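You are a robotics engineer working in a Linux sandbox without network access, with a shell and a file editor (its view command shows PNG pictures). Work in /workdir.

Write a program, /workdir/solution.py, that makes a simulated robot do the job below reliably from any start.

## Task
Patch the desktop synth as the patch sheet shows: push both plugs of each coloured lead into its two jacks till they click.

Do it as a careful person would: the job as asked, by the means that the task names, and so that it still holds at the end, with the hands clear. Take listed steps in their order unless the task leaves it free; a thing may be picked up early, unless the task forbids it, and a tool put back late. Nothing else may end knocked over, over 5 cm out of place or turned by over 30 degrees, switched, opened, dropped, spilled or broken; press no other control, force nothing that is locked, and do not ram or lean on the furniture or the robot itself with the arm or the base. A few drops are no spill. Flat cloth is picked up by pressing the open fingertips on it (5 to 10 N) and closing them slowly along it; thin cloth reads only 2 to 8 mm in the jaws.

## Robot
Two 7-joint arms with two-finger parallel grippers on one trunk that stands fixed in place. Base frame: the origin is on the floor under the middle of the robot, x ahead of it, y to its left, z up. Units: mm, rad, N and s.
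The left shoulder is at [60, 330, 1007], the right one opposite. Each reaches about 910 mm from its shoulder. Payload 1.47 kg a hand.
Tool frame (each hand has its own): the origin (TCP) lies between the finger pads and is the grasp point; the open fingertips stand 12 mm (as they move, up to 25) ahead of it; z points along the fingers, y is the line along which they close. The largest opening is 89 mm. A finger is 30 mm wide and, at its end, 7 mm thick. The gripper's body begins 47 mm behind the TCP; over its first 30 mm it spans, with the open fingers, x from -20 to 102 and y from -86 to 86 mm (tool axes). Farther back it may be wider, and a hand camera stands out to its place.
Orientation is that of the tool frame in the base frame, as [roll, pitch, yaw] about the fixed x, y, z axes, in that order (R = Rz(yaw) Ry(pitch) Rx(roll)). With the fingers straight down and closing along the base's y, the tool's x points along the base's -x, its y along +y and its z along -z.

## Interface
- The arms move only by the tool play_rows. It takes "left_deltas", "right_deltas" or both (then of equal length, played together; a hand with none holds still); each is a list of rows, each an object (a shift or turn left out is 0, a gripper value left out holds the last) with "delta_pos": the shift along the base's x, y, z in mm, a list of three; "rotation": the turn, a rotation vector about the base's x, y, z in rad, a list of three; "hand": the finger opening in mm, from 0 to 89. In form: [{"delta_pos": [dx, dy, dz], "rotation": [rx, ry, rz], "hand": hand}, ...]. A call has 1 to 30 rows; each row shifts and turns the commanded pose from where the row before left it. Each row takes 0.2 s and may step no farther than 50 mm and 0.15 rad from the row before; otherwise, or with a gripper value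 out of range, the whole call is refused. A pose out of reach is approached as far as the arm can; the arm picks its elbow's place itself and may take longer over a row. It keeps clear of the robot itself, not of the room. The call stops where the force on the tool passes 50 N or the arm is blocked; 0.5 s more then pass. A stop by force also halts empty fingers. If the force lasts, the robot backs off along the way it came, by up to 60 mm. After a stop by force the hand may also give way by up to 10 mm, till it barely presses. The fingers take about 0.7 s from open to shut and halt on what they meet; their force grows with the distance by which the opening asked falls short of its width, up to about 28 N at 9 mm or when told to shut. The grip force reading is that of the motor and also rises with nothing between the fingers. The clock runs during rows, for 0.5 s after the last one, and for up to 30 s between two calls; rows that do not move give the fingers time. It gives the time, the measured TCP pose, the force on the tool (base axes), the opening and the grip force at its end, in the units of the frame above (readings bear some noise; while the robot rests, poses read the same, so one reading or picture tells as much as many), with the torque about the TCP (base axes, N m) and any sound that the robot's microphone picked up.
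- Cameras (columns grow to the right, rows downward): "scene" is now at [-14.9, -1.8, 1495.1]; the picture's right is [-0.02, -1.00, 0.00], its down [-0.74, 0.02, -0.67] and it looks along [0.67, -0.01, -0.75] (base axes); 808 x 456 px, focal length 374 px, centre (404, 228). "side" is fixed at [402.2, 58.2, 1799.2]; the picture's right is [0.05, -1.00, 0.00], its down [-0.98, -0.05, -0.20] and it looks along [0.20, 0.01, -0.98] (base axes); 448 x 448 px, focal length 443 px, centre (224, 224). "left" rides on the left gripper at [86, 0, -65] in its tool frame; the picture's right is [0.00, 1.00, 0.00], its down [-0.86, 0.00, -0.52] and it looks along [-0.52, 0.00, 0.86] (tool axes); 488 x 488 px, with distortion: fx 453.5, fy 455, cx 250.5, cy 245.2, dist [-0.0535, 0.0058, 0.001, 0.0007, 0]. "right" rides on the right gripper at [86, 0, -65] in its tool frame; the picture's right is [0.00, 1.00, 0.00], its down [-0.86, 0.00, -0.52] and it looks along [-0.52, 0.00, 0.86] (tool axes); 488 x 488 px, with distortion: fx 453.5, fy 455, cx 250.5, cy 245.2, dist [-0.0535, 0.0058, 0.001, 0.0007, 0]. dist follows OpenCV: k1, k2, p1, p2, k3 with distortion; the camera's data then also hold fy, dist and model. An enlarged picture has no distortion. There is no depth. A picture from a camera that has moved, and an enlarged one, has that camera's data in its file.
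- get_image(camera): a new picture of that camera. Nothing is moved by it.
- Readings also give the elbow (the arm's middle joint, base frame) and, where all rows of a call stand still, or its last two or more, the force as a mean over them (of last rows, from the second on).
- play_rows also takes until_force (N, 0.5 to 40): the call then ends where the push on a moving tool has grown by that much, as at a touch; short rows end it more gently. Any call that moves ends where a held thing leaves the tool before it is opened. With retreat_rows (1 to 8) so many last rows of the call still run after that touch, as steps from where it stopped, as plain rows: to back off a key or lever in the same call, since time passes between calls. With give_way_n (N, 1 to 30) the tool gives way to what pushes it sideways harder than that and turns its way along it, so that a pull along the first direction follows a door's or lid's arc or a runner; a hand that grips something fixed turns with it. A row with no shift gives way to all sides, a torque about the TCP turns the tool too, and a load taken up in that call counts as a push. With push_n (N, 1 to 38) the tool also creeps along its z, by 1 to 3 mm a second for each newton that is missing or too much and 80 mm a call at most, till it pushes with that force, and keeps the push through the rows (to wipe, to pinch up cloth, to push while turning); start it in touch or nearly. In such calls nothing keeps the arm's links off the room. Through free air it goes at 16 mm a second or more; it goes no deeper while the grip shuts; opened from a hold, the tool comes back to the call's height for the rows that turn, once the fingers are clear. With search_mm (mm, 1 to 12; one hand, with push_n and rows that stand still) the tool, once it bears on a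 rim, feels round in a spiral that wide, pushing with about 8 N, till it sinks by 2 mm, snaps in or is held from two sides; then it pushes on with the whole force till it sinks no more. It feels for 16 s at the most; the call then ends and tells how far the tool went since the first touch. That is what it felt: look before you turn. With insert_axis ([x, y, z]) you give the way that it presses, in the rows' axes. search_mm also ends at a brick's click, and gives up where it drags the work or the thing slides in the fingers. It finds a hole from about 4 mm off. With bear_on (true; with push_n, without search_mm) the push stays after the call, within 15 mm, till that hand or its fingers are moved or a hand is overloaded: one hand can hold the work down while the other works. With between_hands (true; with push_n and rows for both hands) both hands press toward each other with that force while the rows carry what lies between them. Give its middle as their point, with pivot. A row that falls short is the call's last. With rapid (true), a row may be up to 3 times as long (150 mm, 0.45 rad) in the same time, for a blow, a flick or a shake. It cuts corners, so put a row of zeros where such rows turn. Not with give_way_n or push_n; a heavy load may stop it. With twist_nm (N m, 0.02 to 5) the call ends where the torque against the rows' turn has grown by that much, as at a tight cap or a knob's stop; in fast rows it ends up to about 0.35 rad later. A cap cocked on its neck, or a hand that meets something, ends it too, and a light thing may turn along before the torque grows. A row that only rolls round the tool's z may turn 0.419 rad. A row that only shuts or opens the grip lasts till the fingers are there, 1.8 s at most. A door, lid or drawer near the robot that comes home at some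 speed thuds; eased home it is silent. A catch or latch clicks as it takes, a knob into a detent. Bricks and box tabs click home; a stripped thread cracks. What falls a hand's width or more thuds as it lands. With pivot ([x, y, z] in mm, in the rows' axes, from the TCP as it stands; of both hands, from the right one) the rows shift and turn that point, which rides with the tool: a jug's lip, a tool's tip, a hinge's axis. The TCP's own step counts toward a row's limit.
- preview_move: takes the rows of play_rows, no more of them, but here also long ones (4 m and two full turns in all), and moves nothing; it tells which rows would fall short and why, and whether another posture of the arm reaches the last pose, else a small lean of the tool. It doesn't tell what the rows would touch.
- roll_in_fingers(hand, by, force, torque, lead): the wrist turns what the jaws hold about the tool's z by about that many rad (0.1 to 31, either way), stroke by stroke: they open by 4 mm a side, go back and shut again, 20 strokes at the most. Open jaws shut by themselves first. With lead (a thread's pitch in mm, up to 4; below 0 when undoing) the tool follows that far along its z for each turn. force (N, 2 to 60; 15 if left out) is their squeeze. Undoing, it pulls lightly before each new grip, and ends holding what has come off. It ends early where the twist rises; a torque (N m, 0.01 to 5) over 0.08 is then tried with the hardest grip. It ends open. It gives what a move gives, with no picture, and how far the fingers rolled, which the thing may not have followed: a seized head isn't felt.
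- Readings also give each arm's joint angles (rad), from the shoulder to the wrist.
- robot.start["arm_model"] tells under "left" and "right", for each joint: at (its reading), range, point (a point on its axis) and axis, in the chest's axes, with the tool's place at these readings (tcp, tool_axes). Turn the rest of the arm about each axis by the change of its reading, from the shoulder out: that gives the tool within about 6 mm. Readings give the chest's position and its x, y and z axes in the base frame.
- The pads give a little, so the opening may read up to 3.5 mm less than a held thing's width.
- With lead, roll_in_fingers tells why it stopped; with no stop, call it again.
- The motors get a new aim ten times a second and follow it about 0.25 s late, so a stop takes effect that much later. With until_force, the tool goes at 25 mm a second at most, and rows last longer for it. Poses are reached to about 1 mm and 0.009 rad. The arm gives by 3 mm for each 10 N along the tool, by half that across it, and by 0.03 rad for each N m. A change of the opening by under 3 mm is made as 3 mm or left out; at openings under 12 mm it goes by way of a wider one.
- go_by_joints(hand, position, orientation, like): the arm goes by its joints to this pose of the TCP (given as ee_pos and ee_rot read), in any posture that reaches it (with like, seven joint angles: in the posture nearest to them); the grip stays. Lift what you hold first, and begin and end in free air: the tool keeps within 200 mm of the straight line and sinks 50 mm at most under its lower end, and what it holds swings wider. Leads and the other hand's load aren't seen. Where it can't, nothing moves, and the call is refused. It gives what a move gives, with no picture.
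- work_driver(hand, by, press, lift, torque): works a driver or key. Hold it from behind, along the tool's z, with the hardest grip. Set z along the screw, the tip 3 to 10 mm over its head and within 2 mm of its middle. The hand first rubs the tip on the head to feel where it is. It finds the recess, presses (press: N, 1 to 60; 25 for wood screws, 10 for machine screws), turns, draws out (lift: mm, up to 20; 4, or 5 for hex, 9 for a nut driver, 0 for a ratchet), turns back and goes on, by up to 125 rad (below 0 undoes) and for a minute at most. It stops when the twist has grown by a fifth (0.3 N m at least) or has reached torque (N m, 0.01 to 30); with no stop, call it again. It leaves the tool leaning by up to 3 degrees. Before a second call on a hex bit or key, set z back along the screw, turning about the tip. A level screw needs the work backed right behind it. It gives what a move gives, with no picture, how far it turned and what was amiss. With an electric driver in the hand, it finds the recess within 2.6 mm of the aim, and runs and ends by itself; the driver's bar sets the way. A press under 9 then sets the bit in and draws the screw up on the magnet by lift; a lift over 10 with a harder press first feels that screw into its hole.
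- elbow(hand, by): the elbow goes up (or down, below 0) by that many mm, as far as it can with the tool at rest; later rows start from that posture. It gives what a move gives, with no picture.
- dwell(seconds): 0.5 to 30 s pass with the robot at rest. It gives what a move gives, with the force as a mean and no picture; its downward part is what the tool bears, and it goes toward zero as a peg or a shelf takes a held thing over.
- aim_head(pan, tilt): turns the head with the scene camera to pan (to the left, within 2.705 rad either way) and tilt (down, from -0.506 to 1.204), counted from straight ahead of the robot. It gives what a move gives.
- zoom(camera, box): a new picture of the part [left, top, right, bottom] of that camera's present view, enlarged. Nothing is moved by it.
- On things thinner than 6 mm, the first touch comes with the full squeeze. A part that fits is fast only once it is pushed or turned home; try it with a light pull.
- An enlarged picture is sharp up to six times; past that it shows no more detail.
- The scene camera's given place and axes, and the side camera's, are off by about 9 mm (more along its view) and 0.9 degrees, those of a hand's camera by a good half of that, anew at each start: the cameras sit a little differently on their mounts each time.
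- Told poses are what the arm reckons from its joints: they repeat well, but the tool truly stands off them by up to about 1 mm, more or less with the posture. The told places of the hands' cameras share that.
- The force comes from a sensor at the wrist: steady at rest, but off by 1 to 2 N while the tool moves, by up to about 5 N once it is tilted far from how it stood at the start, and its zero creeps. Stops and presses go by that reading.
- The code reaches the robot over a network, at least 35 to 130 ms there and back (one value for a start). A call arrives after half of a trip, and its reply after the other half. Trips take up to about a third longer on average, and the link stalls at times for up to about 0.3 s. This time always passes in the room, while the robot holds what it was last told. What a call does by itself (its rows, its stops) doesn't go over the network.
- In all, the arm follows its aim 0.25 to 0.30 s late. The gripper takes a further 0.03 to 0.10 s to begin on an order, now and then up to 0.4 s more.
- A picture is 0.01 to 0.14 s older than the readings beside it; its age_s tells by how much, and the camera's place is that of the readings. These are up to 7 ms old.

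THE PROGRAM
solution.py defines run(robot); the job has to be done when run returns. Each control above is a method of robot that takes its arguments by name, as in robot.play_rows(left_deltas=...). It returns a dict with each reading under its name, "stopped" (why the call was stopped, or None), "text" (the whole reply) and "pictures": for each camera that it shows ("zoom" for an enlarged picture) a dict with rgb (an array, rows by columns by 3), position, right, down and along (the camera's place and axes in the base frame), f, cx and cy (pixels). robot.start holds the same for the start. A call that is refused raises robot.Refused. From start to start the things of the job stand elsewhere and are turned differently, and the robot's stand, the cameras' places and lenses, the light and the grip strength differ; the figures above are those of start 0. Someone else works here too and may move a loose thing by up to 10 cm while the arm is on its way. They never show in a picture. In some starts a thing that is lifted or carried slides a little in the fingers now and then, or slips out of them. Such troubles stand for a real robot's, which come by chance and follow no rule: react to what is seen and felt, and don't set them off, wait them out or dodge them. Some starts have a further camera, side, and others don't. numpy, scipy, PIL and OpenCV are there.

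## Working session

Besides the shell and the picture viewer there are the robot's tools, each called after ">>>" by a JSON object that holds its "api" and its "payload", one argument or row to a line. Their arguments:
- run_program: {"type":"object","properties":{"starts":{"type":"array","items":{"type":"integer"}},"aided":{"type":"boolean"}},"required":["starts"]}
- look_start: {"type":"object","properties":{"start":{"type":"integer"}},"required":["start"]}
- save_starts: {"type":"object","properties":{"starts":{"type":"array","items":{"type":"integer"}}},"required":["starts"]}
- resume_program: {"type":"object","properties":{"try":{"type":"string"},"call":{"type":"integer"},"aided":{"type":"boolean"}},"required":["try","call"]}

Start 0 reads:
time_s: 0.0
left_ee_pos: [441.5, 139.3, 1007.7]
left_ee_rot: [3.142, 0.0, 3.14]
left_wrist_force: [0.0, 0.0, 0.0]
left_ft_torque: [0.0, 0.0, 0.0]
left_width: 89.0
left_finger_force: 0.1
left_joint angles: [0.819, -0.178, -0.33, 2.105, -0.063, 1.206, -2.627]
left_elbow: [70.0, 344.2, 1304.1]
right_ee_pos: [404.8, -224.1, 1078.5]
right_ee_rot: [3.142, 0.0, -3.141]
right_wrist_force: [0.0, 0.0, 0.0]
right_ft_torque: [0.0, 0.0, 0.0]
right_width: 89.0
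right_finger_force: 0.0
right_joint angles: [1.129, -0.525, -0.628, 2.101, -0.3, 1.482, -2.546]
right_elbow: [40.8, -443.0, 1282.1]
chest position: [0.1, -0.1, 1007.1]
chest axes: [[1.0, 0.0, 0.0], [0.0, 1.0, 0.0], [0.0, 0.0, 1.0]]
head pan, tilt: [-0.021, 0.841]
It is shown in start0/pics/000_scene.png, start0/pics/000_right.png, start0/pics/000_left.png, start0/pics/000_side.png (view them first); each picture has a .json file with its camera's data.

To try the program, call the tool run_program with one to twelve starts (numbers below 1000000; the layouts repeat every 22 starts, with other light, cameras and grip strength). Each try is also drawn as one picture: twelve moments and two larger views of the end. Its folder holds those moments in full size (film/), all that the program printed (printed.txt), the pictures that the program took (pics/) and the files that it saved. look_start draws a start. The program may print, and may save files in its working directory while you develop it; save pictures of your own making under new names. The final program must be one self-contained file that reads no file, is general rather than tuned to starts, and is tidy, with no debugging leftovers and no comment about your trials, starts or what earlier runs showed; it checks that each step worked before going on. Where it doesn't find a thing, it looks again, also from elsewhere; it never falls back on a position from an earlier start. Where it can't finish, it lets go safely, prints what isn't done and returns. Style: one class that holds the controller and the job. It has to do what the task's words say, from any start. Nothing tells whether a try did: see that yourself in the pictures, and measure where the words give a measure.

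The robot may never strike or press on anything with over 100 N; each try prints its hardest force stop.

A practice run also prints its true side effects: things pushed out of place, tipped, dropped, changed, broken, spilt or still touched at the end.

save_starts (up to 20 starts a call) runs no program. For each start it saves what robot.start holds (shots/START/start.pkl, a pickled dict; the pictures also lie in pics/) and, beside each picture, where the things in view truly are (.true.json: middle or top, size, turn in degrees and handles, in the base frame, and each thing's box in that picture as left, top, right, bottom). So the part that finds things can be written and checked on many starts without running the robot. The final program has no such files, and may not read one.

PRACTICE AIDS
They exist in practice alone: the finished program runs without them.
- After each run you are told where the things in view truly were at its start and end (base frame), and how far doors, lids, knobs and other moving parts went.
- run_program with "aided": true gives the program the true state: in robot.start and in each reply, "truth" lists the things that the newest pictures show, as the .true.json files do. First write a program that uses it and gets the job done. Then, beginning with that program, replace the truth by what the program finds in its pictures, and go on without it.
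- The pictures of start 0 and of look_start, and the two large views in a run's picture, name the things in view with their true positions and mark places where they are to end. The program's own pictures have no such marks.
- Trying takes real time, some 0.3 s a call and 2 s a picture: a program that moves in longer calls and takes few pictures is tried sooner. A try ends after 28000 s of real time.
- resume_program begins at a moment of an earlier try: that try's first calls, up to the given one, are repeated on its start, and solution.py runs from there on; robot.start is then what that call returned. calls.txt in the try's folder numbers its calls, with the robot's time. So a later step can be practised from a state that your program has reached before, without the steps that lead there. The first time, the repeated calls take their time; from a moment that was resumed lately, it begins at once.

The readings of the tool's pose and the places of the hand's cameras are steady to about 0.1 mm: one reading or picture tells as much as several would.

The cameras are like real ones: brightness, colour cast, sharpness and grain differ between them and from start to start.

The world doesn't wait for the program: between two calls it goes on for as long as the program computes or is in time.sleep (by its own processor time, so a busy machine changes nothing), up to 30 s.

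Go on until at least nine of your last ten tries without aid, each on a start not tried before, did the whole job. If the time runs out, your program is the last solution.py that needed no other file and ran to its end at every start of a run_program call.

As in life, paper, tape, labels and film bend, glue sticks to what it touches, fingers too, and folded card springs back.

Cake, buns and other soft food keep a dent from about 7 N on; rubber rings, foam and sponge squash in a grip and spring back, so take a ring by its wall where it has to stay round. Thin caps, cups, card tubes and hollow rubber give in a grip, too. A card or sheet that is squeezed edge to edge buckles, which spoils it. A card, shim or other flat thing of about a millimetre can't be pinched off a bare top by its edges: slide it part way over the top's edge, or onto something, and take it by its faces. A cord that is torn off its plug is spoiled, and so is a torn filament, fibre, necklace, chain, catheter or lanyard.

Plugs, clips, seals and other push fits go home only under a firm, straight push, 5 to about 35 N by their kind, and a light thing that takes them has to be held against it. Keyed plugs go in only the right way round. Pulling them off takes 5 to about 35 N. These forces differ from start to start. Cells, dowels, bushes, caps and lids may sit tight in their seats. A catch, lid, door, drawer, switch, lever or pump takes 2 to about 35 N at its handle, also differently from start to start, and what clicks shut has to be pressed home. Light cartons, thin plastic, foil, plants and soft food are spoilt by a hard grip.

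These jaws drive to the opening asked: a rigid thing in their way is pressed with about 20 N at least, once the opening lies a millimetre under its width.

```bash
cd /workdir; ls -laR . | head -50; cat start0/pics/*.json; nproc; free -g
```

```text
.:
total 16
drwxr-xr-x  4 agent agent 4096 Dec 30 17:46 .
drwxr-xr-x 22 root  root  4096 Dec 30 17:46 ..
drwxr-xr-x  2 agent agent 4096 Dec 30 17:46 pics
drwxr-xr-x  3 agent agent 4096 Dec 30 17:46 start0

./pics:
total 8
drwxr-xr-x 2 agent agent 4096 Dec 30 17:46 .
drwxr-xr-x 4 agent agent 4096 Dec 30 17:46 ..

./start0:
total 12
drwxr-xr-x 3 agent agent 4096 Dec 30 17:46 .
drwxr-xr-x 4 agent agent 4096 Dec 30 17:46 ..
drwxr-xr-x 2 agent agent 4096 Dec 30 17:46 pics

./start0/pics:
total 1548
drwxr-xr-x 2 agent agent   4096 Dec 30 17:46 .
drwxr-xr-x 3 agent agent   4096 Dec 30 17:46 ..
-rw-r--r-- 1 agent agent    269 Jan  1  1970 000_left.json
-rw-r--r-- 1 agent agent 304159 Jan  1  1970 000_left.png
-rw-r--r-- 1 agent agent    272 Jan  1  1970 000_right.json
-rw-r--r-- 1 agent agent 333971 Jan  1  1970 000_right.png
-rw-r--r-- 1 agent agent    195 Jan  1  1970 000_scene.json
-rw-r--r-- 1 agent agent 617051 Jan  1  1970 000_scene.png
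-rw-r--r-- 1 agent agent    195 Jan  1  1970 000_side.json
-rw-r--r-- 1 agent agent 298763 Jan  1  1970 000_side.png
{"position": [353.9, 138.7, 1072.8], "right": [0.001, 1.0, 0.0005], "down": [0.8565, -0.0011, 0.5161], "along": [0.5161, -0.0001, -0.8565], "f": 453.5, "cx": 250.5, "cy": 245.2, "fy": 455.0, "dist": [-0.0535, 0.0058, 0.001, 0.0007, 0], "model": "radial", "age_s": 0.02}{"position": [318.4, -223.3, 1143.1], "right": [-0.0008, 1.0, -0.0003], "down": [0.8567, 0.0009, 0.5158], "along": [0.5158, 0.0003, -0.8567], "f": 453.5, "cx": 250.5, "cy": 245.2, "fy": 455.0, "dist": [-0.0535, 0.0058, 0.001, 0.0007, 0], "model": "radial", "age_s": 0.016}{"position": [-14.9, -1.8, 1495.1], "right": [-0.0206, -0.9998, 0.0], "down": [-0.745, 0.0154, -0.6669], "along": [0.6668, -0.0137, -0.7451], "f": 374.5, "cx": 404.0, "cy": 228.0, "age_s": 0.033}{"position": [402.2, 58.2, 1799.2], "right": [0.0481, -0.9988, 0.0], "down": [-0.9781, -0.0471, -0.2027], "along": [0.2025, 0.0098, -0.9792], "f": 443.3, "cx": 224.0, "cy": 224.0, "age_s": 0.046}2
               total        used        free      shared  buff/cache   available
Mem:               3           0           3           0           0           3
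Swap:              0           0           0
```

View /workdir/start0/pics/000_scene.png

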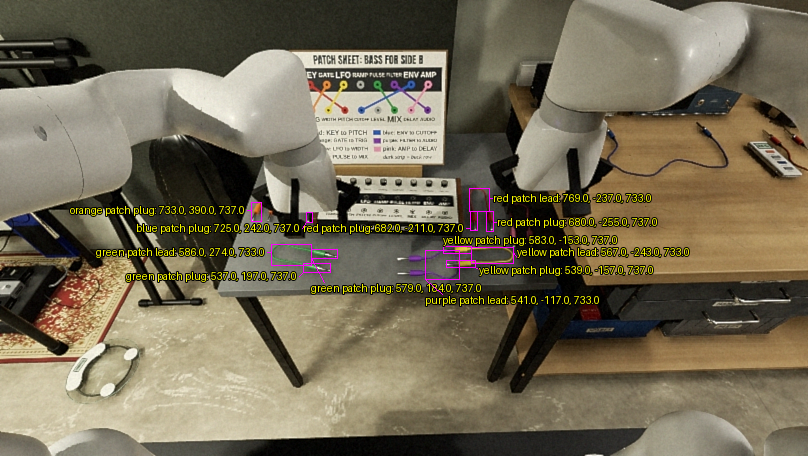

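View /workdir/start0/pics/000_right.png

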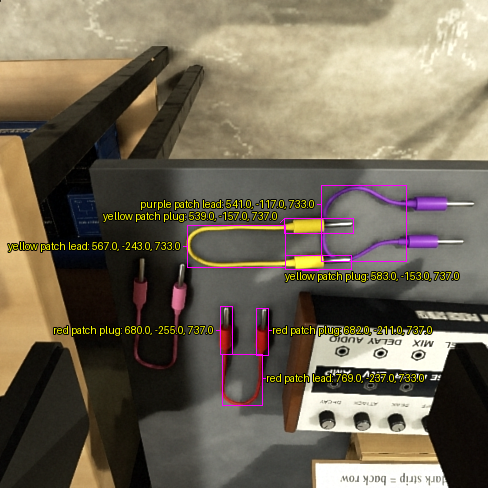

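View /workdir/start0/pics/000_left.png

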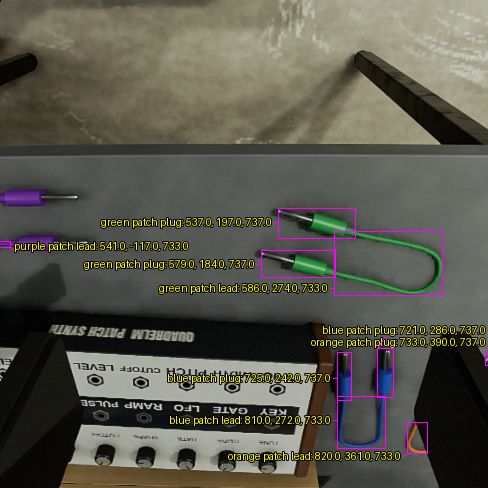

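View /workdir/start0/pics/000_side.png

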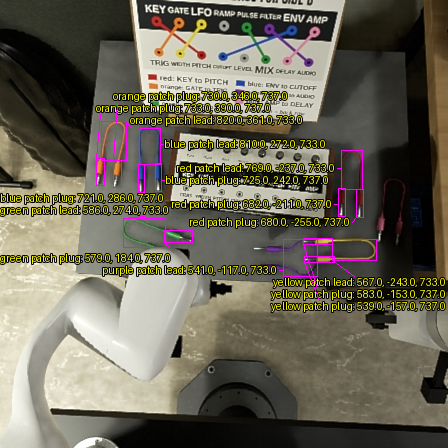

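>>> {"api": "save_starts", "payload": {
  "starts": [0,1,2,3,4,5,6,7,8,9,10,11]
}}

```text
shots/0: start.pkl, pics/000_scene.true.json, pics/000_right.true.json, pics/000_left.true.json, pics/000_side.true.json
shots/1: start.pkl, pics/000_scene.true.json, pics/000_right.true.json, pics/000_left.true.json, pics/000_side.true.json
shots/2: start.pkl, pics/000_scene.true.json, pics/000_right.true.json, pics/000_left.true.json, pics/000_side.true.json
shots/3: start.pkl, pics/000_scene.true.json, pics/000_right.true.json, pics/000_left.true.json, pics/000_side.true.json
shots/4: start.pkl, pics/000_scene.true.json, pics/000_right.true.json, pics/000_left.true.json, pics/000_side.true.json
shots/5: start.pkl, pics/000_scene.true.json, pics/000_right.true.json, pics/000_left.true.json, pics/000_side.true.json
shots/6: start.pkl, pics/000_scene.true.json, pics/000_right.true.json, pics/000_left.true.json, pics/000_side.true.json
shots/7: start.pkl, pics/000_scene.true.json, pics/000_right.true.json, pics/000_left.true.json, pics/000_side.true.json
shots/8: start.pkl, pics/000_scene.true.json, pics/000_right.true.json, pics/000_left.true.json, pics/000_side.true.json
shots/9: start.pkl, pics/000_scene.true.json, pics/000_right.true.json, pics/000_left.true.json, pics/000_side.true.json
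shots/10: start.pkl, pics/000_scene.true.json, pics/000_right.true.json, pics/000_left.true.json, pics/000_side.true.json
shots/11: start.pkl, pics/000_scene.true.json, pics/000_right.true.json, pics/000_left.true.json, pics/000_side.true.json
```

```bash
cd /workdir; ls -R shots | head -40; python3 -c "import sys,cv2,numpy,scipy;print(sys.version,cv2.__version__,numpy.__version__,scipy.__version__)"; pip list 2>/dev/null
```

```text
shots:
0
1
10
11
2
3
4
5
6
7
8
9

shots/0:
pics
start.pkl

shots/0/pics:
000_left.json
000_left.png
000_left.true.json
000_right.json
000_right.png
000_right.true.json
000_scene.json
000_scene.png
000_scene.true.json
000_side.json
000_side.png
000_side.true.json

shots/1:
pics
start.pkl

shots/1/pics:
000_left.json
000_left.png
000_left.true.json
3.13.15 (main, Aug  5 2026, 12:25:43) [GCC 15.3.0] 4.12.0 2.3.5 1.16.1
```

```bash
cd /workdir; python3 -c "
import pickle,json
s=pickle.load(open('shots/0/start.pkl','rb'))
for k,v in s.items():
    if k=='pictures':
        for c,p in v.items(): print(c,{a:(b if a!='rgb' else b.shape) for a,b in p.items()})
    else: print(k,repr(v)[:2500])
"; cat shots/0/pics/000_side.true.json; python3 -c "
import importlib
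for m in ['sklearn','skimage','matplotlib','torch','numba','mujoco','PIL']:
    try: importlib.import_module(m); print(m,'ok')
    except Exception as e: print(m,'no')
"
```

```text
stopped None
text 'time_s: 0.0\nleft_ee_pos: [441.5, 139.3, 1007.7]\nleft_ee_rot: [3.142, 0.0, 3.14]\nleft_wrist_force: [0.0, 0.0, 0.0]\nleft_ft_torque: [0.0, 0.0, 0.0]\nleft_width: 89.0\nleft_finger_force: 0.1\nleft_joint angles: [0.819, -0.178, -0.33, 2.105, -0.063, 1.206, -2.627]\nleft_elbow: [70.0, 344.2, 1304.1]\nright_ee_pos: [404.8, -224.1, 1078.5]\nright_ee_rot: [3.142, 0.0, -3.141]\nright_wrist_force: [0.0, 0.0, 0.0]\nright_ft_torque: [0.0, 0.0, 0.0]\nright_width: 89.0\nright_finger_force: 0.0\nright_joint angles: [1.129, -0.525, -0.628, 2.101, -0.3, 1.482, -2.546]\nright_elbow: [40.8, -443.0, 1282.1]\nchest position: [0.1, -0.1, 1007.1]\nchest axes: [[1.0, 0.0, 0.0], [0.0, 1.0, 0.0], [0.0, 0.0, 1.0]]\nhead pan, tilt: [-0.021, 0.841]'
time_s 0.0
left_ee_pos [441.5, 139.3, 1007.7]
left_ee_rot [3.142, 0.0, 3.14]
left_wrist_force [0.0, 0.0, 0.0]
left_ft_torque [0.0, 0.0, 0.0]
left_width 89.0
left_finger_force 0.1
left_joint angles [0.819, -0.178, -0.33, 2.105, -0.063, 1.206, -2.627]
left_elbow [70.0, 344.2, 1304.1]
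right_ee_pos [404.8, -224.1, 1078.5]
right_ee_rot [3.142, 0.0, -3.141]
right_wrist_force [0.0, 0.0, 0.0]
right_ft_torque [0.0, 0.0, 0.0]
right_width 89.0
right_finger_force 0.0
right_joint angles [1.129, -0.525, -0.628, 2.101, -0.3, 1.482, -2.546]
right_elbow [40.8, -443.0, 1282.1]
chest position [0.1, -0.1, 1007.1]
chest axes [[1.0, 0.0, 0.0], [0.0, 1.0, 0.0], [0.0, 0.0, 1.0]]
head pan, tilt [-0.021, 0.841]
scene {'position': array([ -14.9,   -1.8, 1495.1]), 'right': array([-0.0206, -0.9998,  0.    ]), 'down': array([-0.745 ,  0.0154, -0.6669]), 'along': array([ 0.6668, -0.0137, -0.7451]), 'f': 374.5, 'cx': 404.0, 'cy': 228.0, 'age_s': 0.033, 'rgb': (456, 808, 3)}
right {'position': array([ 318.4, -223.3, 1143.1]), 'right': array([-8.e-04,  1.e+00, -3.e-04]), 'down': array([0.8567, 0.0009, 0.5158]), 'along': array([ 5.158e-01,  3.000e-04, -8.567e-01]), 'f': 453.5, 'cx': 250.5, 'cy': 245.2, 'fy': 455.0, 'dist': array([-0.0535,  0.0058,  0.001 ,  0.0007,  0.    ]), 'model': 'radial', 'age_s': 0.016, 'rgb': (488, 488, 3)}
left {'position': array([ 353.9,  138.7, 1072.8]), 'right': array([1.e-03, 1.e+00, 5.e-04]), 'down': array([ 0.8565, -0.0011,  0.5161]), 'along': array([ 5.161e-01, -1.000e-04, -8.565e-01]), 'f': 453.5, 'cx': 250.5, 'cy': 245.2, 'fy': 455.0, 'dist': array([-0.0535,  0.0058,  0.001 ,  0.0007,  0.    ]), 'model': 'radial', 'age_s': 0.02, 'rgb': (488, 488, 3)}
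side {'position': array([ 402.2,   58.2, 1799.2]), 'right': array([ 0.0481, -0.9988,  0.    ]), 'down': array([-0.9781, -0.0471, -0.2027]), 'along': array([ 0.2025,  0.0098, -0.9792]), 'f': 443.3, 'cx': 224.0, 'cy': 224.0, 'age_s': 0.046, 'rgb': (448, 448, 3)}
arm_model {'left': {'at': [0.81821, -0.17837, -0.32934, 2.10434, -0.06231, 1.20672, -2.62655], 'range': [[-3.05433, 3.05433], [-2.02458, 2.05949], [-3.05433, 3.05433], [-0.05236, 3.15905], [-3.05433, 3.05433], [-1.65806, 3.10669], [-3.05433, 3.05433]], 'point': [[60.0, 330.0, 0.0], [60.0, 330.0, 0.0], [24.5, 367.9, 288.4], [70.3, 343.8, 297.2], [375.0, 176.6, 247.5], [375.0, 176.6, 247.5], [441.2, 139.1, 150.5]], 'axis': [[0.0, 0.0, -1.0], [0.7299, 0.6835, 0.0], [0.1212, -0.1294, -0.9841], [0.4732, 0.8791, -0.0573], [-0.8129, 0.4608, 0.3561], [0.4934, 0.8698, 0.0009], [-0.0005, -0.0008, 1.0]], 'slides': [False, False, False, False, False, False, False], 'tcp': [441.3, 139.3, 0.7], 'tool_axes': [[-1.0, 0.0011, -0.0005], [0.0011, 1.0, 0.0008], [0.0005, 0.0008, -1.0]]}, 'right': {'at': [1.12975, -0.52447, -0.62919, 2.10155, -0.30037, 1.48144, -2.54713], 'range': [[-3.05433, 3.05433], [-2.02458, 2.05949], [-3.05433, 3.05433], [-0.05236, 3.15905], [-3.05433, 3.05433], [-1.65806, 3.10669], [-3.05433, 3.05433]], 'point': [[60.0, -330.0, 0.0], [60.0, -330.0, 0.0], [-2.6, -462.7, 253.6], [41.0, -442.7, 274.9], [341.8, -266.7, 318.1], [341.8, -266.7, 318.1], [404.7, -224.1, 221.2]], 'axis': [[0.0, 0.0, 1.0], [-0.9043, 0.427, 0.0], [-0.2138, -0.4529, 0.8656], [-0.5137, 0.8058, 0.2947], [0.8248, 0.5583, -0.089], [-0.5606, 0.8281, 0.0], [0.0002, 0.0001, -1.0]], 'slides': [False, False, False, False, False, False, False], 'tcp': [404.8, -224.1, 71.4], 'tool_axes': [[-1.0, -0.0005, -0.0002], [-0.0005, 1.0, 0.0001], [0.0002, 0.0001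, -1.0]]}}
{"time_s": 0.0, "things": [{"name": "red patch lead", "centre": [769.0, -237.0, 733.0], "corners": [[715.0, -213.0, 737.0], [713.0, -256.0, 737.0], [808.0, -256.0, 732.0], [810.0, -226.0, 732.0]], "top_z": 737.0, "box": [341, 150, 362, 189]}, {"name": "red patch plug", "centre": [682.0, -211.0, 737.0], "size": [14.0, 14.0, 70.0], "yaw": -45.0, "tilt": 90, "foot_top_z": [730.0, 744.0], "box": [338, 188, 345, 216]}, {"name": "red patch plug", "centre": [680.0, -255.0, 737.0], "size": [14.0, 14.0, 70.0], "yaw": 68.0, "tilt": 90, "foot_top_z": [730.0, 744.0], "box": [356, 189, 363, 217]}, {"name": "orange patch lead", "centre": [820.0, 361.0, 733.0], "corners": [[766.0, 388.0, 737.0], [763.0, 344.0, 737.0], [863.0, 343.0, 732.0], [862.0, 372.0, 732.0]], "top_z": 737.0, "box": [101, 121, 126, 160]}, {"name": "orange patch plug", "centre": [733.0, 390.0, 737.0], "size": [14.0, 14.0, 70.0], "yaw": -66.0, "tilt": 90, "foot_top_z": [730.0, 744.0], "box": [96, 158, 104, 185]}, {"name": "orange patch plug", "centre": [730.0, 346.0, 737.0], "size": [14.0, 14.0, 70.0], "yaw": 21.0, "tilt": 90, "foot_top_z": [730.0, 744.0], "box": [113, 160, 121, 187]}, {"name": "yellow patch lead", "centre": [567.0, -243.0, 733.0], "corners": [[585.0, -186.0, 737.0], [541.0, -190.0, 737.0], [555.0, -288.0, 732.0], [583.0, -283.0, 732.0]], "top_z": 737.0, "box": [332, 239, 376, 260]}, {"name": "yellow patch plug", "centre": [583.0, -153.0, 737.0], "size": [14.0, 14.0, 70.0], "yaw": -12.0, "tilt": 90, "foot_top_z": [730.0, 744.0], "box": [303, 238, 332, 244]}, {"name": "yellow patch plug", "centre": [539.0, -157.0, 737.0], "size": [14.0, 14.0, 70.0], "yaw": -41.0, "tilt": 90, "foot_top_z": [730.0, 744.0], "box": [304, 256, 334, 262]}, {"name": "green patch lead", "centre": [586.0, 274.0, 733.0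], "corners": [[582.0, 315.0, 732.0], [548.0, 229.0, 737.0], [589.0, 215.0, 737.0], [614.0, 306.0, 732.0]], "top_z": 737.0, "box": [123, 218, 165, 247]}, {"name": "green patch plug", "centre": [537.0, 197.0, 737.0], "size": [14.0, 14.0, 70.0], "yaw": -2.0, "tilt": 90, "foot_top_z": [730.0, 744.0]}, {"name": "green patch plug", "centre": [579.0, 184.0, 737.0], "size": [14.0, 14.0, 70.0], "yaw": 146.0, "tilt": 90, "foot_top_z": [730.0, 744.0], "box": [164, 230, 192, 242]}, {"name": "blue patch lead", "centre": [810.0, 272.0, 733.0], "corners": [[844.0, 296.0, 732.0], [754.0, 289.0, 737.0], [758.0, 245.0, 737.0], [847.0, 255.0, 732.0]], "top_z": 737.0, "box": [139, 128, 160, 164]}, {"name": "blue patch plug", "centre": [721.0, 286.0, 737.0], "size": [14.0, 14.0, 70.0], "yaw": -68.0, "tilt": 90, "foot_top_z": [730.0, 744.0], "box": [138, 164, 144, 192]}, {"name": "blue patch plug", "centre": [725.0, 242.0, 737.0], "size": [14.0, 14.0, 70.0], "yaw": 78.0, "tilt": 90, "foot_top_z": [730.0, 744.0], "box": [155, 163, 161, 191]}, {"name": "purple patch lead", "centre": [541.0, -117.0, 733.0], "corners": [[558.0, -69.0, 737.0], [514.0, -69.0, 737.0], [511.0, -144.0, 732.0], [578.0, -140.0, 732.0]], "top_z": 737.0, "box": [283, 239, 317, 276]}]}sklearn no
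skimage no
matplotlib no
torch no
numba no
mujoco ok
PIL ok
```

>>> {"api": "save_starts", "payload": {
  "starts": [12,13,14,15,16,17,18,19,20,21]
}}

```text
shots/12: start.pkl, pics/000_scene.true.json, pics/000_right.true.json, pics/000_left.true.json, pics/000_side.true.json
shots/13: start.pkl, pics/000_scene.true.json, pics/000_right.true.json, pics/000_left.true.json, pics/000_side.true.json
shots/14: start.pkl, pics/000_scene.true.json, pics/000_right.true.json, pics/000_left.true.json, pics/000_side.true.json
shots/15: start.pkl, pics/000_scene.true.json, pics/000_right.true.json, pics/000_left.true.json, pics/000_side.true.json
shots/16: start.pkl, pics/000_scene.true.json, pics/000_right.true.json, pics/000_left.true.json, pics/000_side.true.json
shots/17: start.pkl, pics/000_scene.true.json, pics/000_right.true.json, pics/000_left.true.json, pics/000_side.true.json
shots/18: start.pkl, pics/000_scene.true.json, pics/000_right.true.json, pics/000_left.true.json, pics/000_side.true.json
shots/19: start.pkl, pics/000_scene.true.json, pics/000_right.true.json, pics/000_left.true.json, pics/000_side.true.json
shots/20: start.pkl, pics/000_scene.true.json, pics/000_right.true.json, pics/000_left.true.json, pics/000_side.true.json
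shots/21: start.pkl, pics/000_scene.true.json, pics/000_right.true.json, pics/000_left.true.json, pics/000_side.true.json
```

```bash
cd /workdir; mkdir -p v; python3 -c "
from PIL import Image
import glob
for k in range(2):
    ims=[Image.open(f'shots/{i}/pics/000_scene.png') for i in range(6*k,6*k+6)]
    W=Image.new('RGB',(808*2,456*3))
    for i,m in enumerate(ims): W.paste(m,((i%2)*808,(i//2)*456))
    W.save(f'v/sc{k}.png')
"
```

```text
(no output)
```

View /workdir/v/sc0.png

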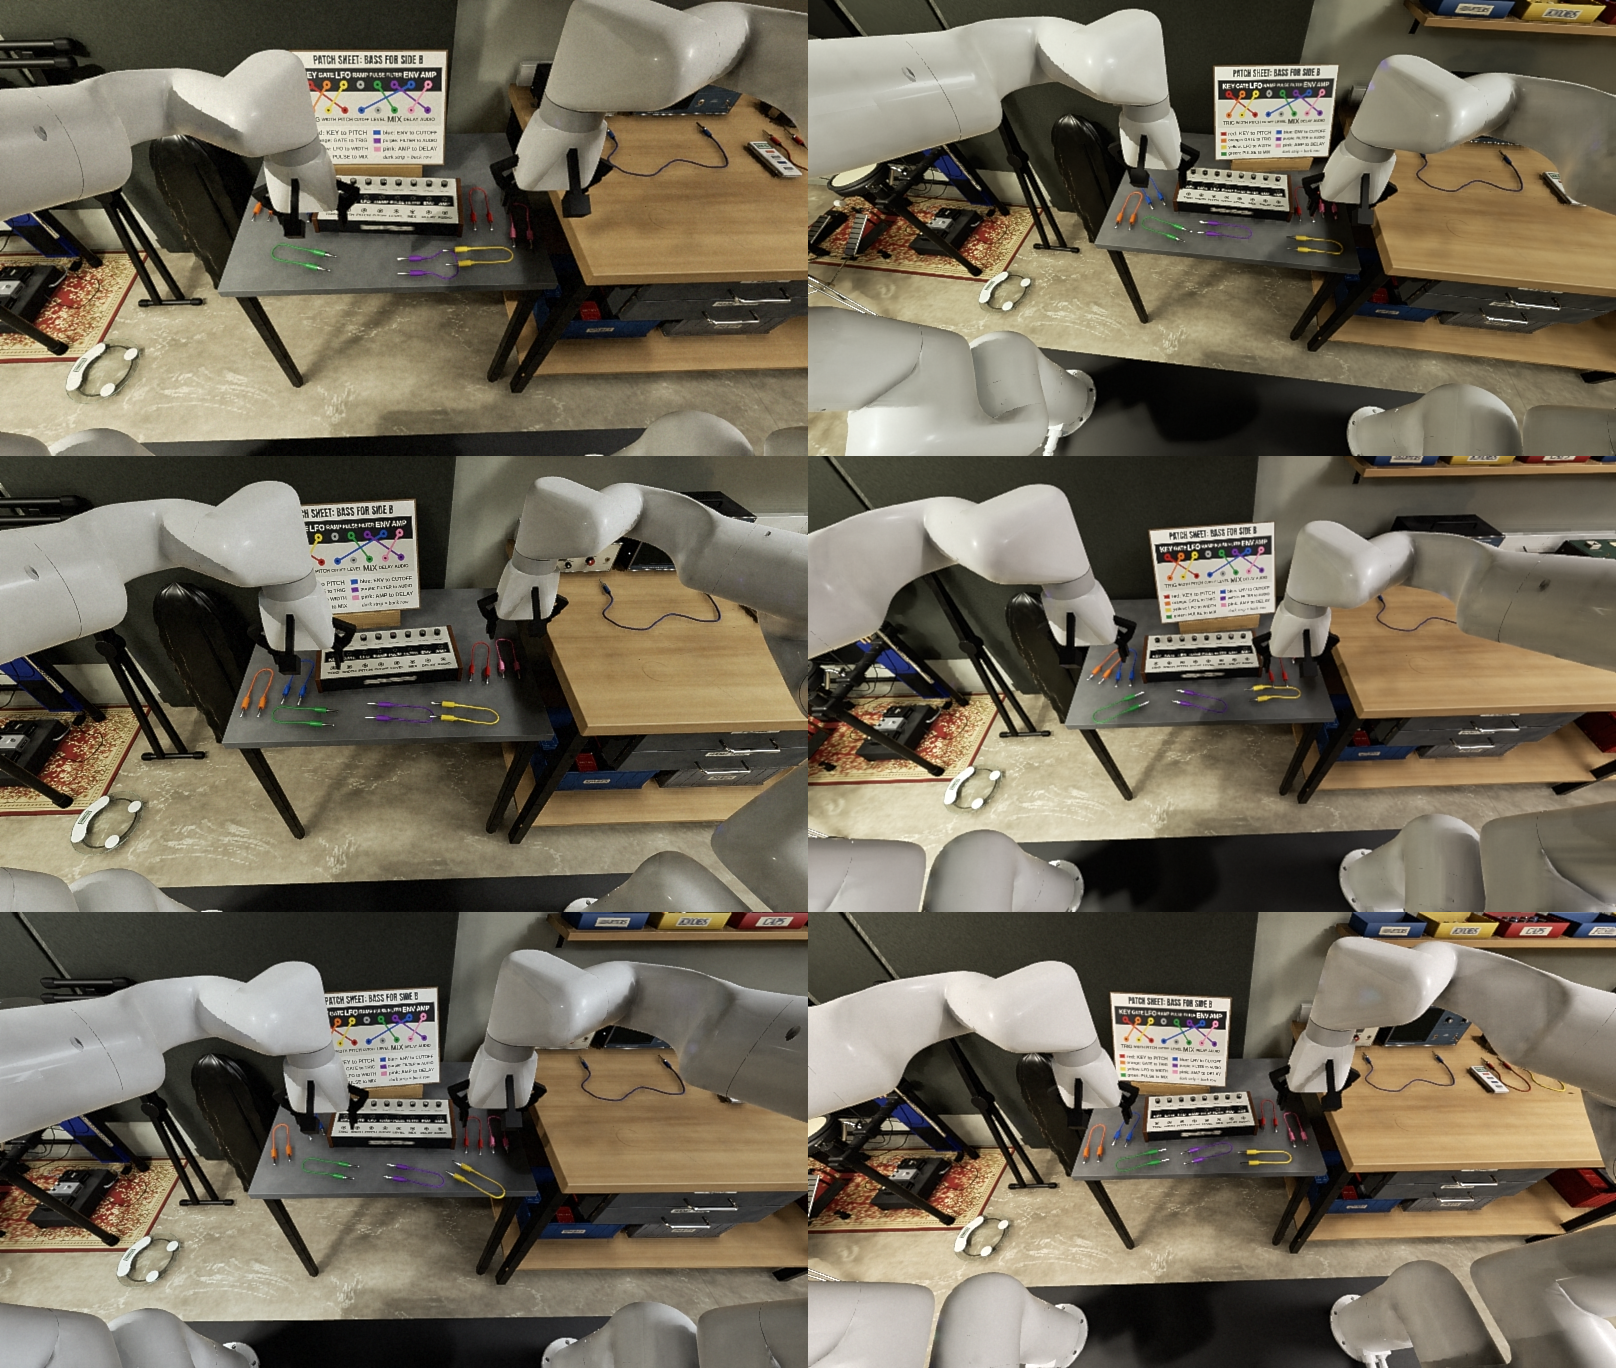

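View /workdir/v/sc1.png

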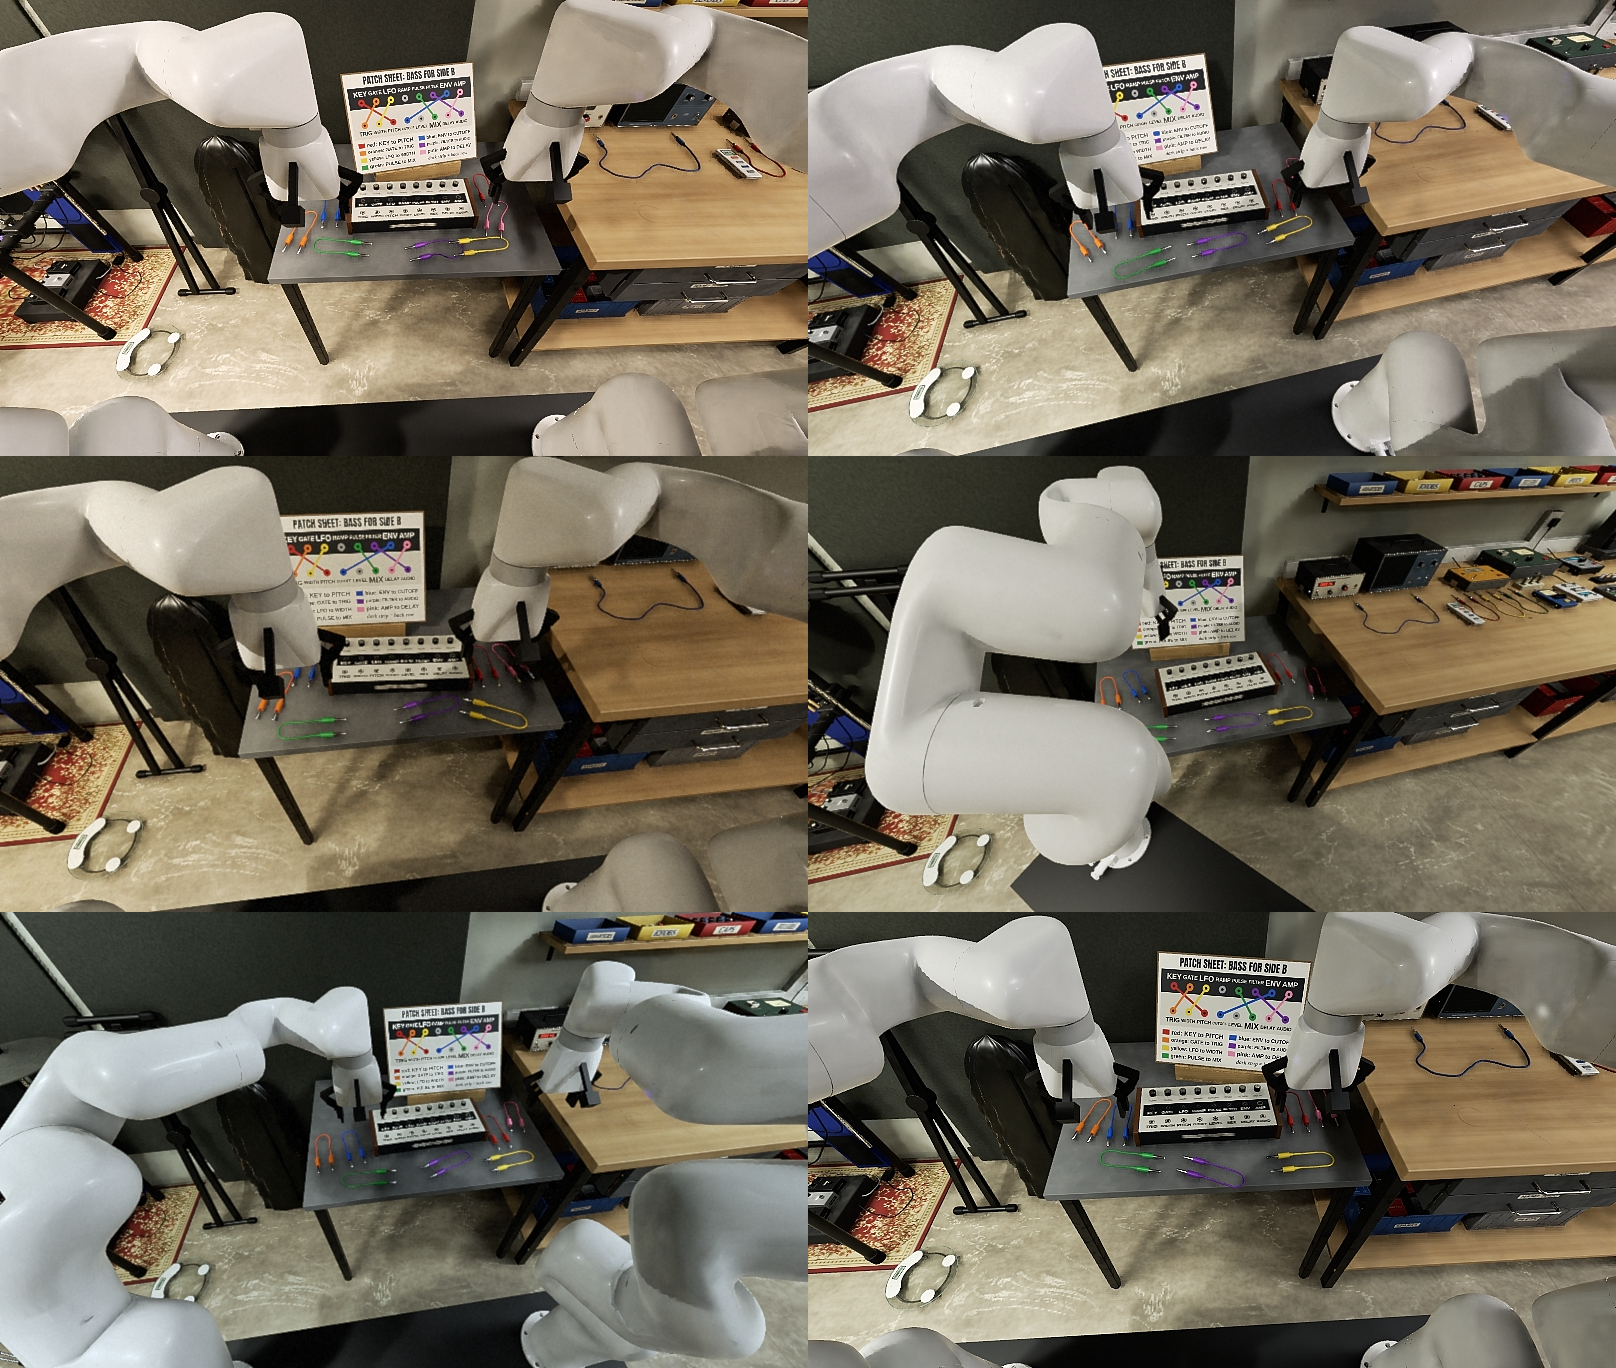

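```bash
cd /workdir; python3 -c "
from PIL import Image
import glob
ims=[Image.open(f'shots/{i}/pics/000_scene.png') for i in range(12,22)]
W=Image.new('RGB',(606*3,342*4))
for i,m in enumerate(ims): W.paste(m.resize((606,342)),((i%3)*606,(i//3)*342))
W.save(f'v/sc2.png')
import json,pickle,numpy as np
for i in range(22):
    s=pickle.load(open(f'shots/{i}/start.pkl','rb'))
    th={}
    for f in glob.glob(f'shots/{i}/pics/*.true.json'):
        for t in json.load(open(f))['things']:
            th[(t['name'],tuple(t['centre']) if 'centre' in t else None)]=t
    print(i,list(s['pictures']),s['head pan, tilt'],s['chest position'],s['left_ee_pos'],s['left_ee_rot'],s['right_ee_pos'],s['right_ee_rot'])
    print('   ',[(k[0].replace(' patch lead',''),tuple(int(x) for x in k[1])) for k in sorted(th) if 'plug' not in k[0]])
"
```

```text
0 ['scene', 'right', 'left', 'side'] [-0.021, 0.841] [0.1, -0.1, 1007.1] [441.5, 139.3, 1007.7] [3.142, 0.0, 3.14] [404.8, -224.1, 1078.5] [3.142, 0.0, -3.141]
    [('blue', (810, 272, 733)), ('green', (586, 274, 733)), ('orange', (820, 361, 733)), ('purple', (541, -117, 733)), ('red', (769, -237, 733)), ('yellow', (567, -243, 733))]
1 ['scene', 'right', 'left', 'side'] [0.11, 0.887] [0.0, -0.0, 1006.9] [431.3, 167.2, 1068.9] [3.141, 0.0, -3.141] [418.2, -198.0, 1037.8] [-3.141, 0.0, 3.142]
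    [('blue', (751, 322, 733)), ('green', (574, 255, 733)), ('orange', (663, 352, 733)), ('purple', (577, -10, 733)), ('red', (765, -235, 733)), ('yellow', (553, -292, 733))]
2 ['scene', 'right', 'left', 'side'] [-0.007, 0.843] [-0.1, -0.1, 1006.9] [439.4, 145.0, 1042.0] [3.141, 0.0, -3.141] [556.3, -245.9, 999.1] [-3.141, 0.0, 3.138]
    [('blue', (710, 263, 733)), ('green', (558, 274, 733)), ('orange', (674, 370, 733)), ('purple', (551, -44, 733)), ('red', (767, -250, 733)), ('yellow', (542, -207, 733))]
3 ['scene', 'right', 'left', 'side'] [-0.023, 0.88] [-0.1, -0.1, 1006.9] [413.6, 207.6, 1081.6] [-3.141, 0.0, -3.141] [427.9, -176.6, 1024.3] [-3.141, 0.0, -3.142]
    [('blue', (738, 272, 736)), ('green', (517, 302, 733)), ('orange', (750, 321, 735)), ('purple', (539, -11, 733)), ('red', (716, -234, 733)), ('yellow', (577, -244, 733))]
4 ['scene', 'right', 'left', 'side'] [-0.017, 0.848] [-0.0, 0.0, 1007.0] [441.2, 140.0, 1049.0] [-3.141, 0.0, -3.141] [430.0, -170.9, 1066.1] [3.136, 0.002, 3.141]
    [('blue', (795, 313, 733)), ('green', (573, 247, 733)), ('orange', (699, 384, 733)), ('purple', (525, -76, 733)), ('red', (730, -240, 733)), ('yellow', (498, -245, 733))]
5 ['scene', 'right', 'left', 'side'] [-0.028, 0.869] [0.0, 0.1, 1006.9] [409.6, 215.5, 1060.6] [-3.141, 0.0, -3.142] [415.7, -203.9, 1088.4] [3.141, 0.0, -3.142]
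    [('blue', (712, 273, 733)), ('green', (524, 247, 733)), ('orange', (646, 381, 733)), ('purple', (573, -39, 733)), ('red', (769, -238, 733)), ('yellow', (537, -229, 733))]
6 ['scene', 'right', 'left', 'side'] [-0.031, 0.836] [0.0, 0.0, 1007.0] [374.3, 116.2, 1092.4] [-3.141, 0.0, 3.141] [395.8, -240.5, 1102.3] [-3.142, 0.004, 3.14]
    [('blue', (776, 177, 733)), ('green', (586, 170, 733)), ('orange', (681, 250, 733)), ('purple', (564, -173, 733)), ('red', (849, -332, 733)), ('yellow', (575, -306, 733))]
7 ['scene', 'right', 'left', 'side'] [-0.22, 0.864] [-0.2, -0.2, 1007.0] [386.6, 64.0, 1088.1] [-3.14, 0.002, 3.141] [385.7, -305.5, 1051.1] [-3.141, 0.0, -3.141]
    [('blue', (756, 118, 733)), ('green', (526, 107, 733)), ('orange', (688, 246, 733)), ('purple', (556, -181, 733)), ('red', (723, -394, 733)), ('yellow', (571, -389, 733))]
8 ['scene', 'right', 'left', 'side'] [-0.099, 0.852] [-0.2, -0.1, 1006.9] [376.2, 109.9, 1083.2] [-3.14, 0.002, 3.138] [409.1, -215.8, 1072.3] [-3.142, 0.0, -3.142]
    [('blue', (794, 170, 733)), ('green', (531, 191, 733)), ('orange', (690, 245, 733)), ('purple', (573, -182, 733)), ('red', (738, -330, 733)), ('yellow', (510, -343, 733))]
9 ['scene', 'right', 'left', 'side'] [0.56, 0.801] [-0.0, -0.1, 1007.0] [362.7, 453.2, 1101.6] [3.142, -0.002, 3.141] [448.0, -428.4, 1094.6] [3.14, -0.002, -3.14]
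    [('blue', (463, 673, 733)), ('green', (293, 505, 733)), ('orange', (389, 717, 733)), ('purple', (516, 253, 733)), ('red', (825, 279, 733)), ('yellow', (634, 118, 733))]
10 ['scene', 'right', 'left', 'side'] [-0.133, 0.833] [-0.0, -0.0, 1007.0] [535.9, 17.4, 1017.1] [-3.141, 0.0, -3.142] [468.1, -414.0, 1055.7] [3.142, 0.0, 3.141]
    [('blue', (726, 81, 733)), ('green', (553, 65, 733)), ('orange', (716, 176, 733)), ('purple', (589, -262, 733)), ('red', (727, -429, 733)), ('yellow', (564, -467, 733))]
11 ['scene', 'right', 'left', 'side'] [-0.066, 0.864] [-0.1, -0.0, 1007.2] [431.1, 166.0, 1058.5] [-3.14, -0.001, 3.142] [421.1, -192.9, 1069.4] [-3.141, 0.004, 3.141]
    [('blue', (742, 212, 733)), ('green', (580, 207, 733)), ('orange', (761, 279, 733)), ('purple', (510, -69, 733)), ('red', (764, -287, 733)), ('yellow', (549, -304, 733))]
12 ['scene', 'right', 'left', 'side'] [-0.103, 0.867] [0.0, -0.0, 1006.8] [380.2, 93.6, 1091.9] [-3.142, 0.0, -3.142] [412.3, -210.6, 1022.2] [3.142, 0.0, 3.141]
    [('blue', (738, 170, 733)), ('green', (526, 165, 733)), ('orange', (680, 295, 733)), ('purple', (536, -120, 733)), ('red', (758, -318, 733)), ('yellow', (540, -335, 733))]
13 ['scene', 'right', 'left', 'side'] [0.007, 0.862] [0.1, 0.0, 1007.0] [362.7, 146.9, 1086.3] [3.142, -0.002, 3.142] [466.4, -202.5, 1069.3] [-3.141, 0.0, -3.14]
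    [('blue', (738, 270, 733)), ('green', (523, 292, 733)), ('orange', (785, 368, 733)), ('purple', (509, 25, 733)), ('red', (787, -242, 733)), ('yellow', (569, -295, 733))]
14 ['scene', 'right', 'left', 'side'] [-0.051, 0.878] [-0.2, -0.1, 1007.0] [408.5, 216.0, 1062.7] [3.14, 0.0, 3.138] [437.4, -152.2, 1070.4] [3.138, 0.002, 3.14]
    [('blue', (815, 296, 739)), ('green', (537, 267, 733)), ('orange', (799, 336, 733)), ('purple', (574, -44, 733)), ('red', (738, -230, 733)), ('yellow', (511, -205, 733))]
15 ['scene', 'right', 'left', 'side'] [-0.147, 0.831] [-0.0, 0.0, 1007.0] [511.4, 14.7, 1010.8] [3.141, 0.0, 3.14] [421.5, -319.8, 1016.2] [-3.138, -0.002, -3.136]
    [('blue', (809, 82, 733)), ('green', (544, 52, 733)), ('orange', (714, 173, 733)), ('purple', (571, -310, 733)), ('red', (721, -429, 733)), ('yellow', (578, -406, 733))]
16 ['scene', 'right', 'left', 'side'] [0.016, 0.857] [0.3, 0.1, 1006.9] [439.6, 144.7, 1058.5] [-3.14, 0.0, 3.14] [409.0, -216.6, 1041.9] [-3.14, 0.0, 3.142]
    [('blue', (749, 220, 733)), ('green', (539, 251, 733)), ('orange', (743, 348, 733)), ('purple', (526, -16, 733)), ('red', (747, -284, 733)), ('yellow', (536, -315, 733))]
17 ['scene', 'right', 'left', 'side'] [-0.021, 0.876] [0.0, 0.1, 1007.0] [488.5, 114.3, 1044.1] [3.141, 0.0, 3.141] [394.0, -243.0, 1102.3] [-3.142, 0.002, 3.14]
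    [('blue', (758, 130, 733)), ('green', (550, 213, 733)), ('orange', (707, 267, 733)), ('purple', (542, -104, 733)), ('red', (735, -327, 733)), ('yellow', (534, -318, 733))]
18 ['scene', 'right', 'left', 'side'] [-0.035, 0.855] [-0.1, 0.1, 1007.0] [409.2, 215.6, 1064.1] [-3.142, -0.002, -3.14] [435.6, -156.2, 1068.8] [-3.141, -0.002, 3.141]
    [('blue', (708, 292, 733)), ('green', (539, 251, 733)), ('orange', (827, 391, 733)), ('purple', (566, -77, 733)), ('red', (836, -207, 733)), ('yellow', (576, -201, 733))]
19 ['scene', 'right', 'left', 'side'] [-0.091, 0.829] [-0.1, 0.1, 1007.0] [440.3, 142.6, 1009.1] [3.14, -0.002, -3.141] [392.9, -244.6, 1088.2] [-3.14, 0.0, -3.141]
    [('blue', (712, 212, 733)), ('green', (588, 167, 733)), ('orange', (846, 225, 733)), ('purple', (598, -127, 733)), ('red', (744, -359, 733)), ('yellow', (567, -393, 733))]
20 ['scene', 'right', 'left', 'side'] [-0.183, 0.867] [-0.1, -0.0, 1007.2] [482.1, 110.7, 1002.0] [3.142, 0.0, 3.142] [407.6, -345.3, 1091.3] [-3.141, 0.0, -3.141]
    [('blue', (795, 125, 733)), ('green', (556, 158, 733)), ('orange', (789, 221, 733)), ('purple', (525, -142, 733)), ('red', (732, -365, 733)), ('yellow', (524, -377, 733))]
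21 ['scene', 'right', 'left', 'side'] [-0.113, 0.859] [0.2, -0.0, 1007.0] [448.2, 114.4, 1035.4] [3.14, 0.0, 3.14] [462.3, -271.4, 1012.9] [-3.141, 0.0, -3.141]
    [('blue', (832, 156, 733)), ('green', (604, 168, 733)), ('orange', (694, 283, 733)), ('purple', (578, -142, 733)), ('red', (814, -301, 734)), ('yellow', (605, -294, 733))]
```

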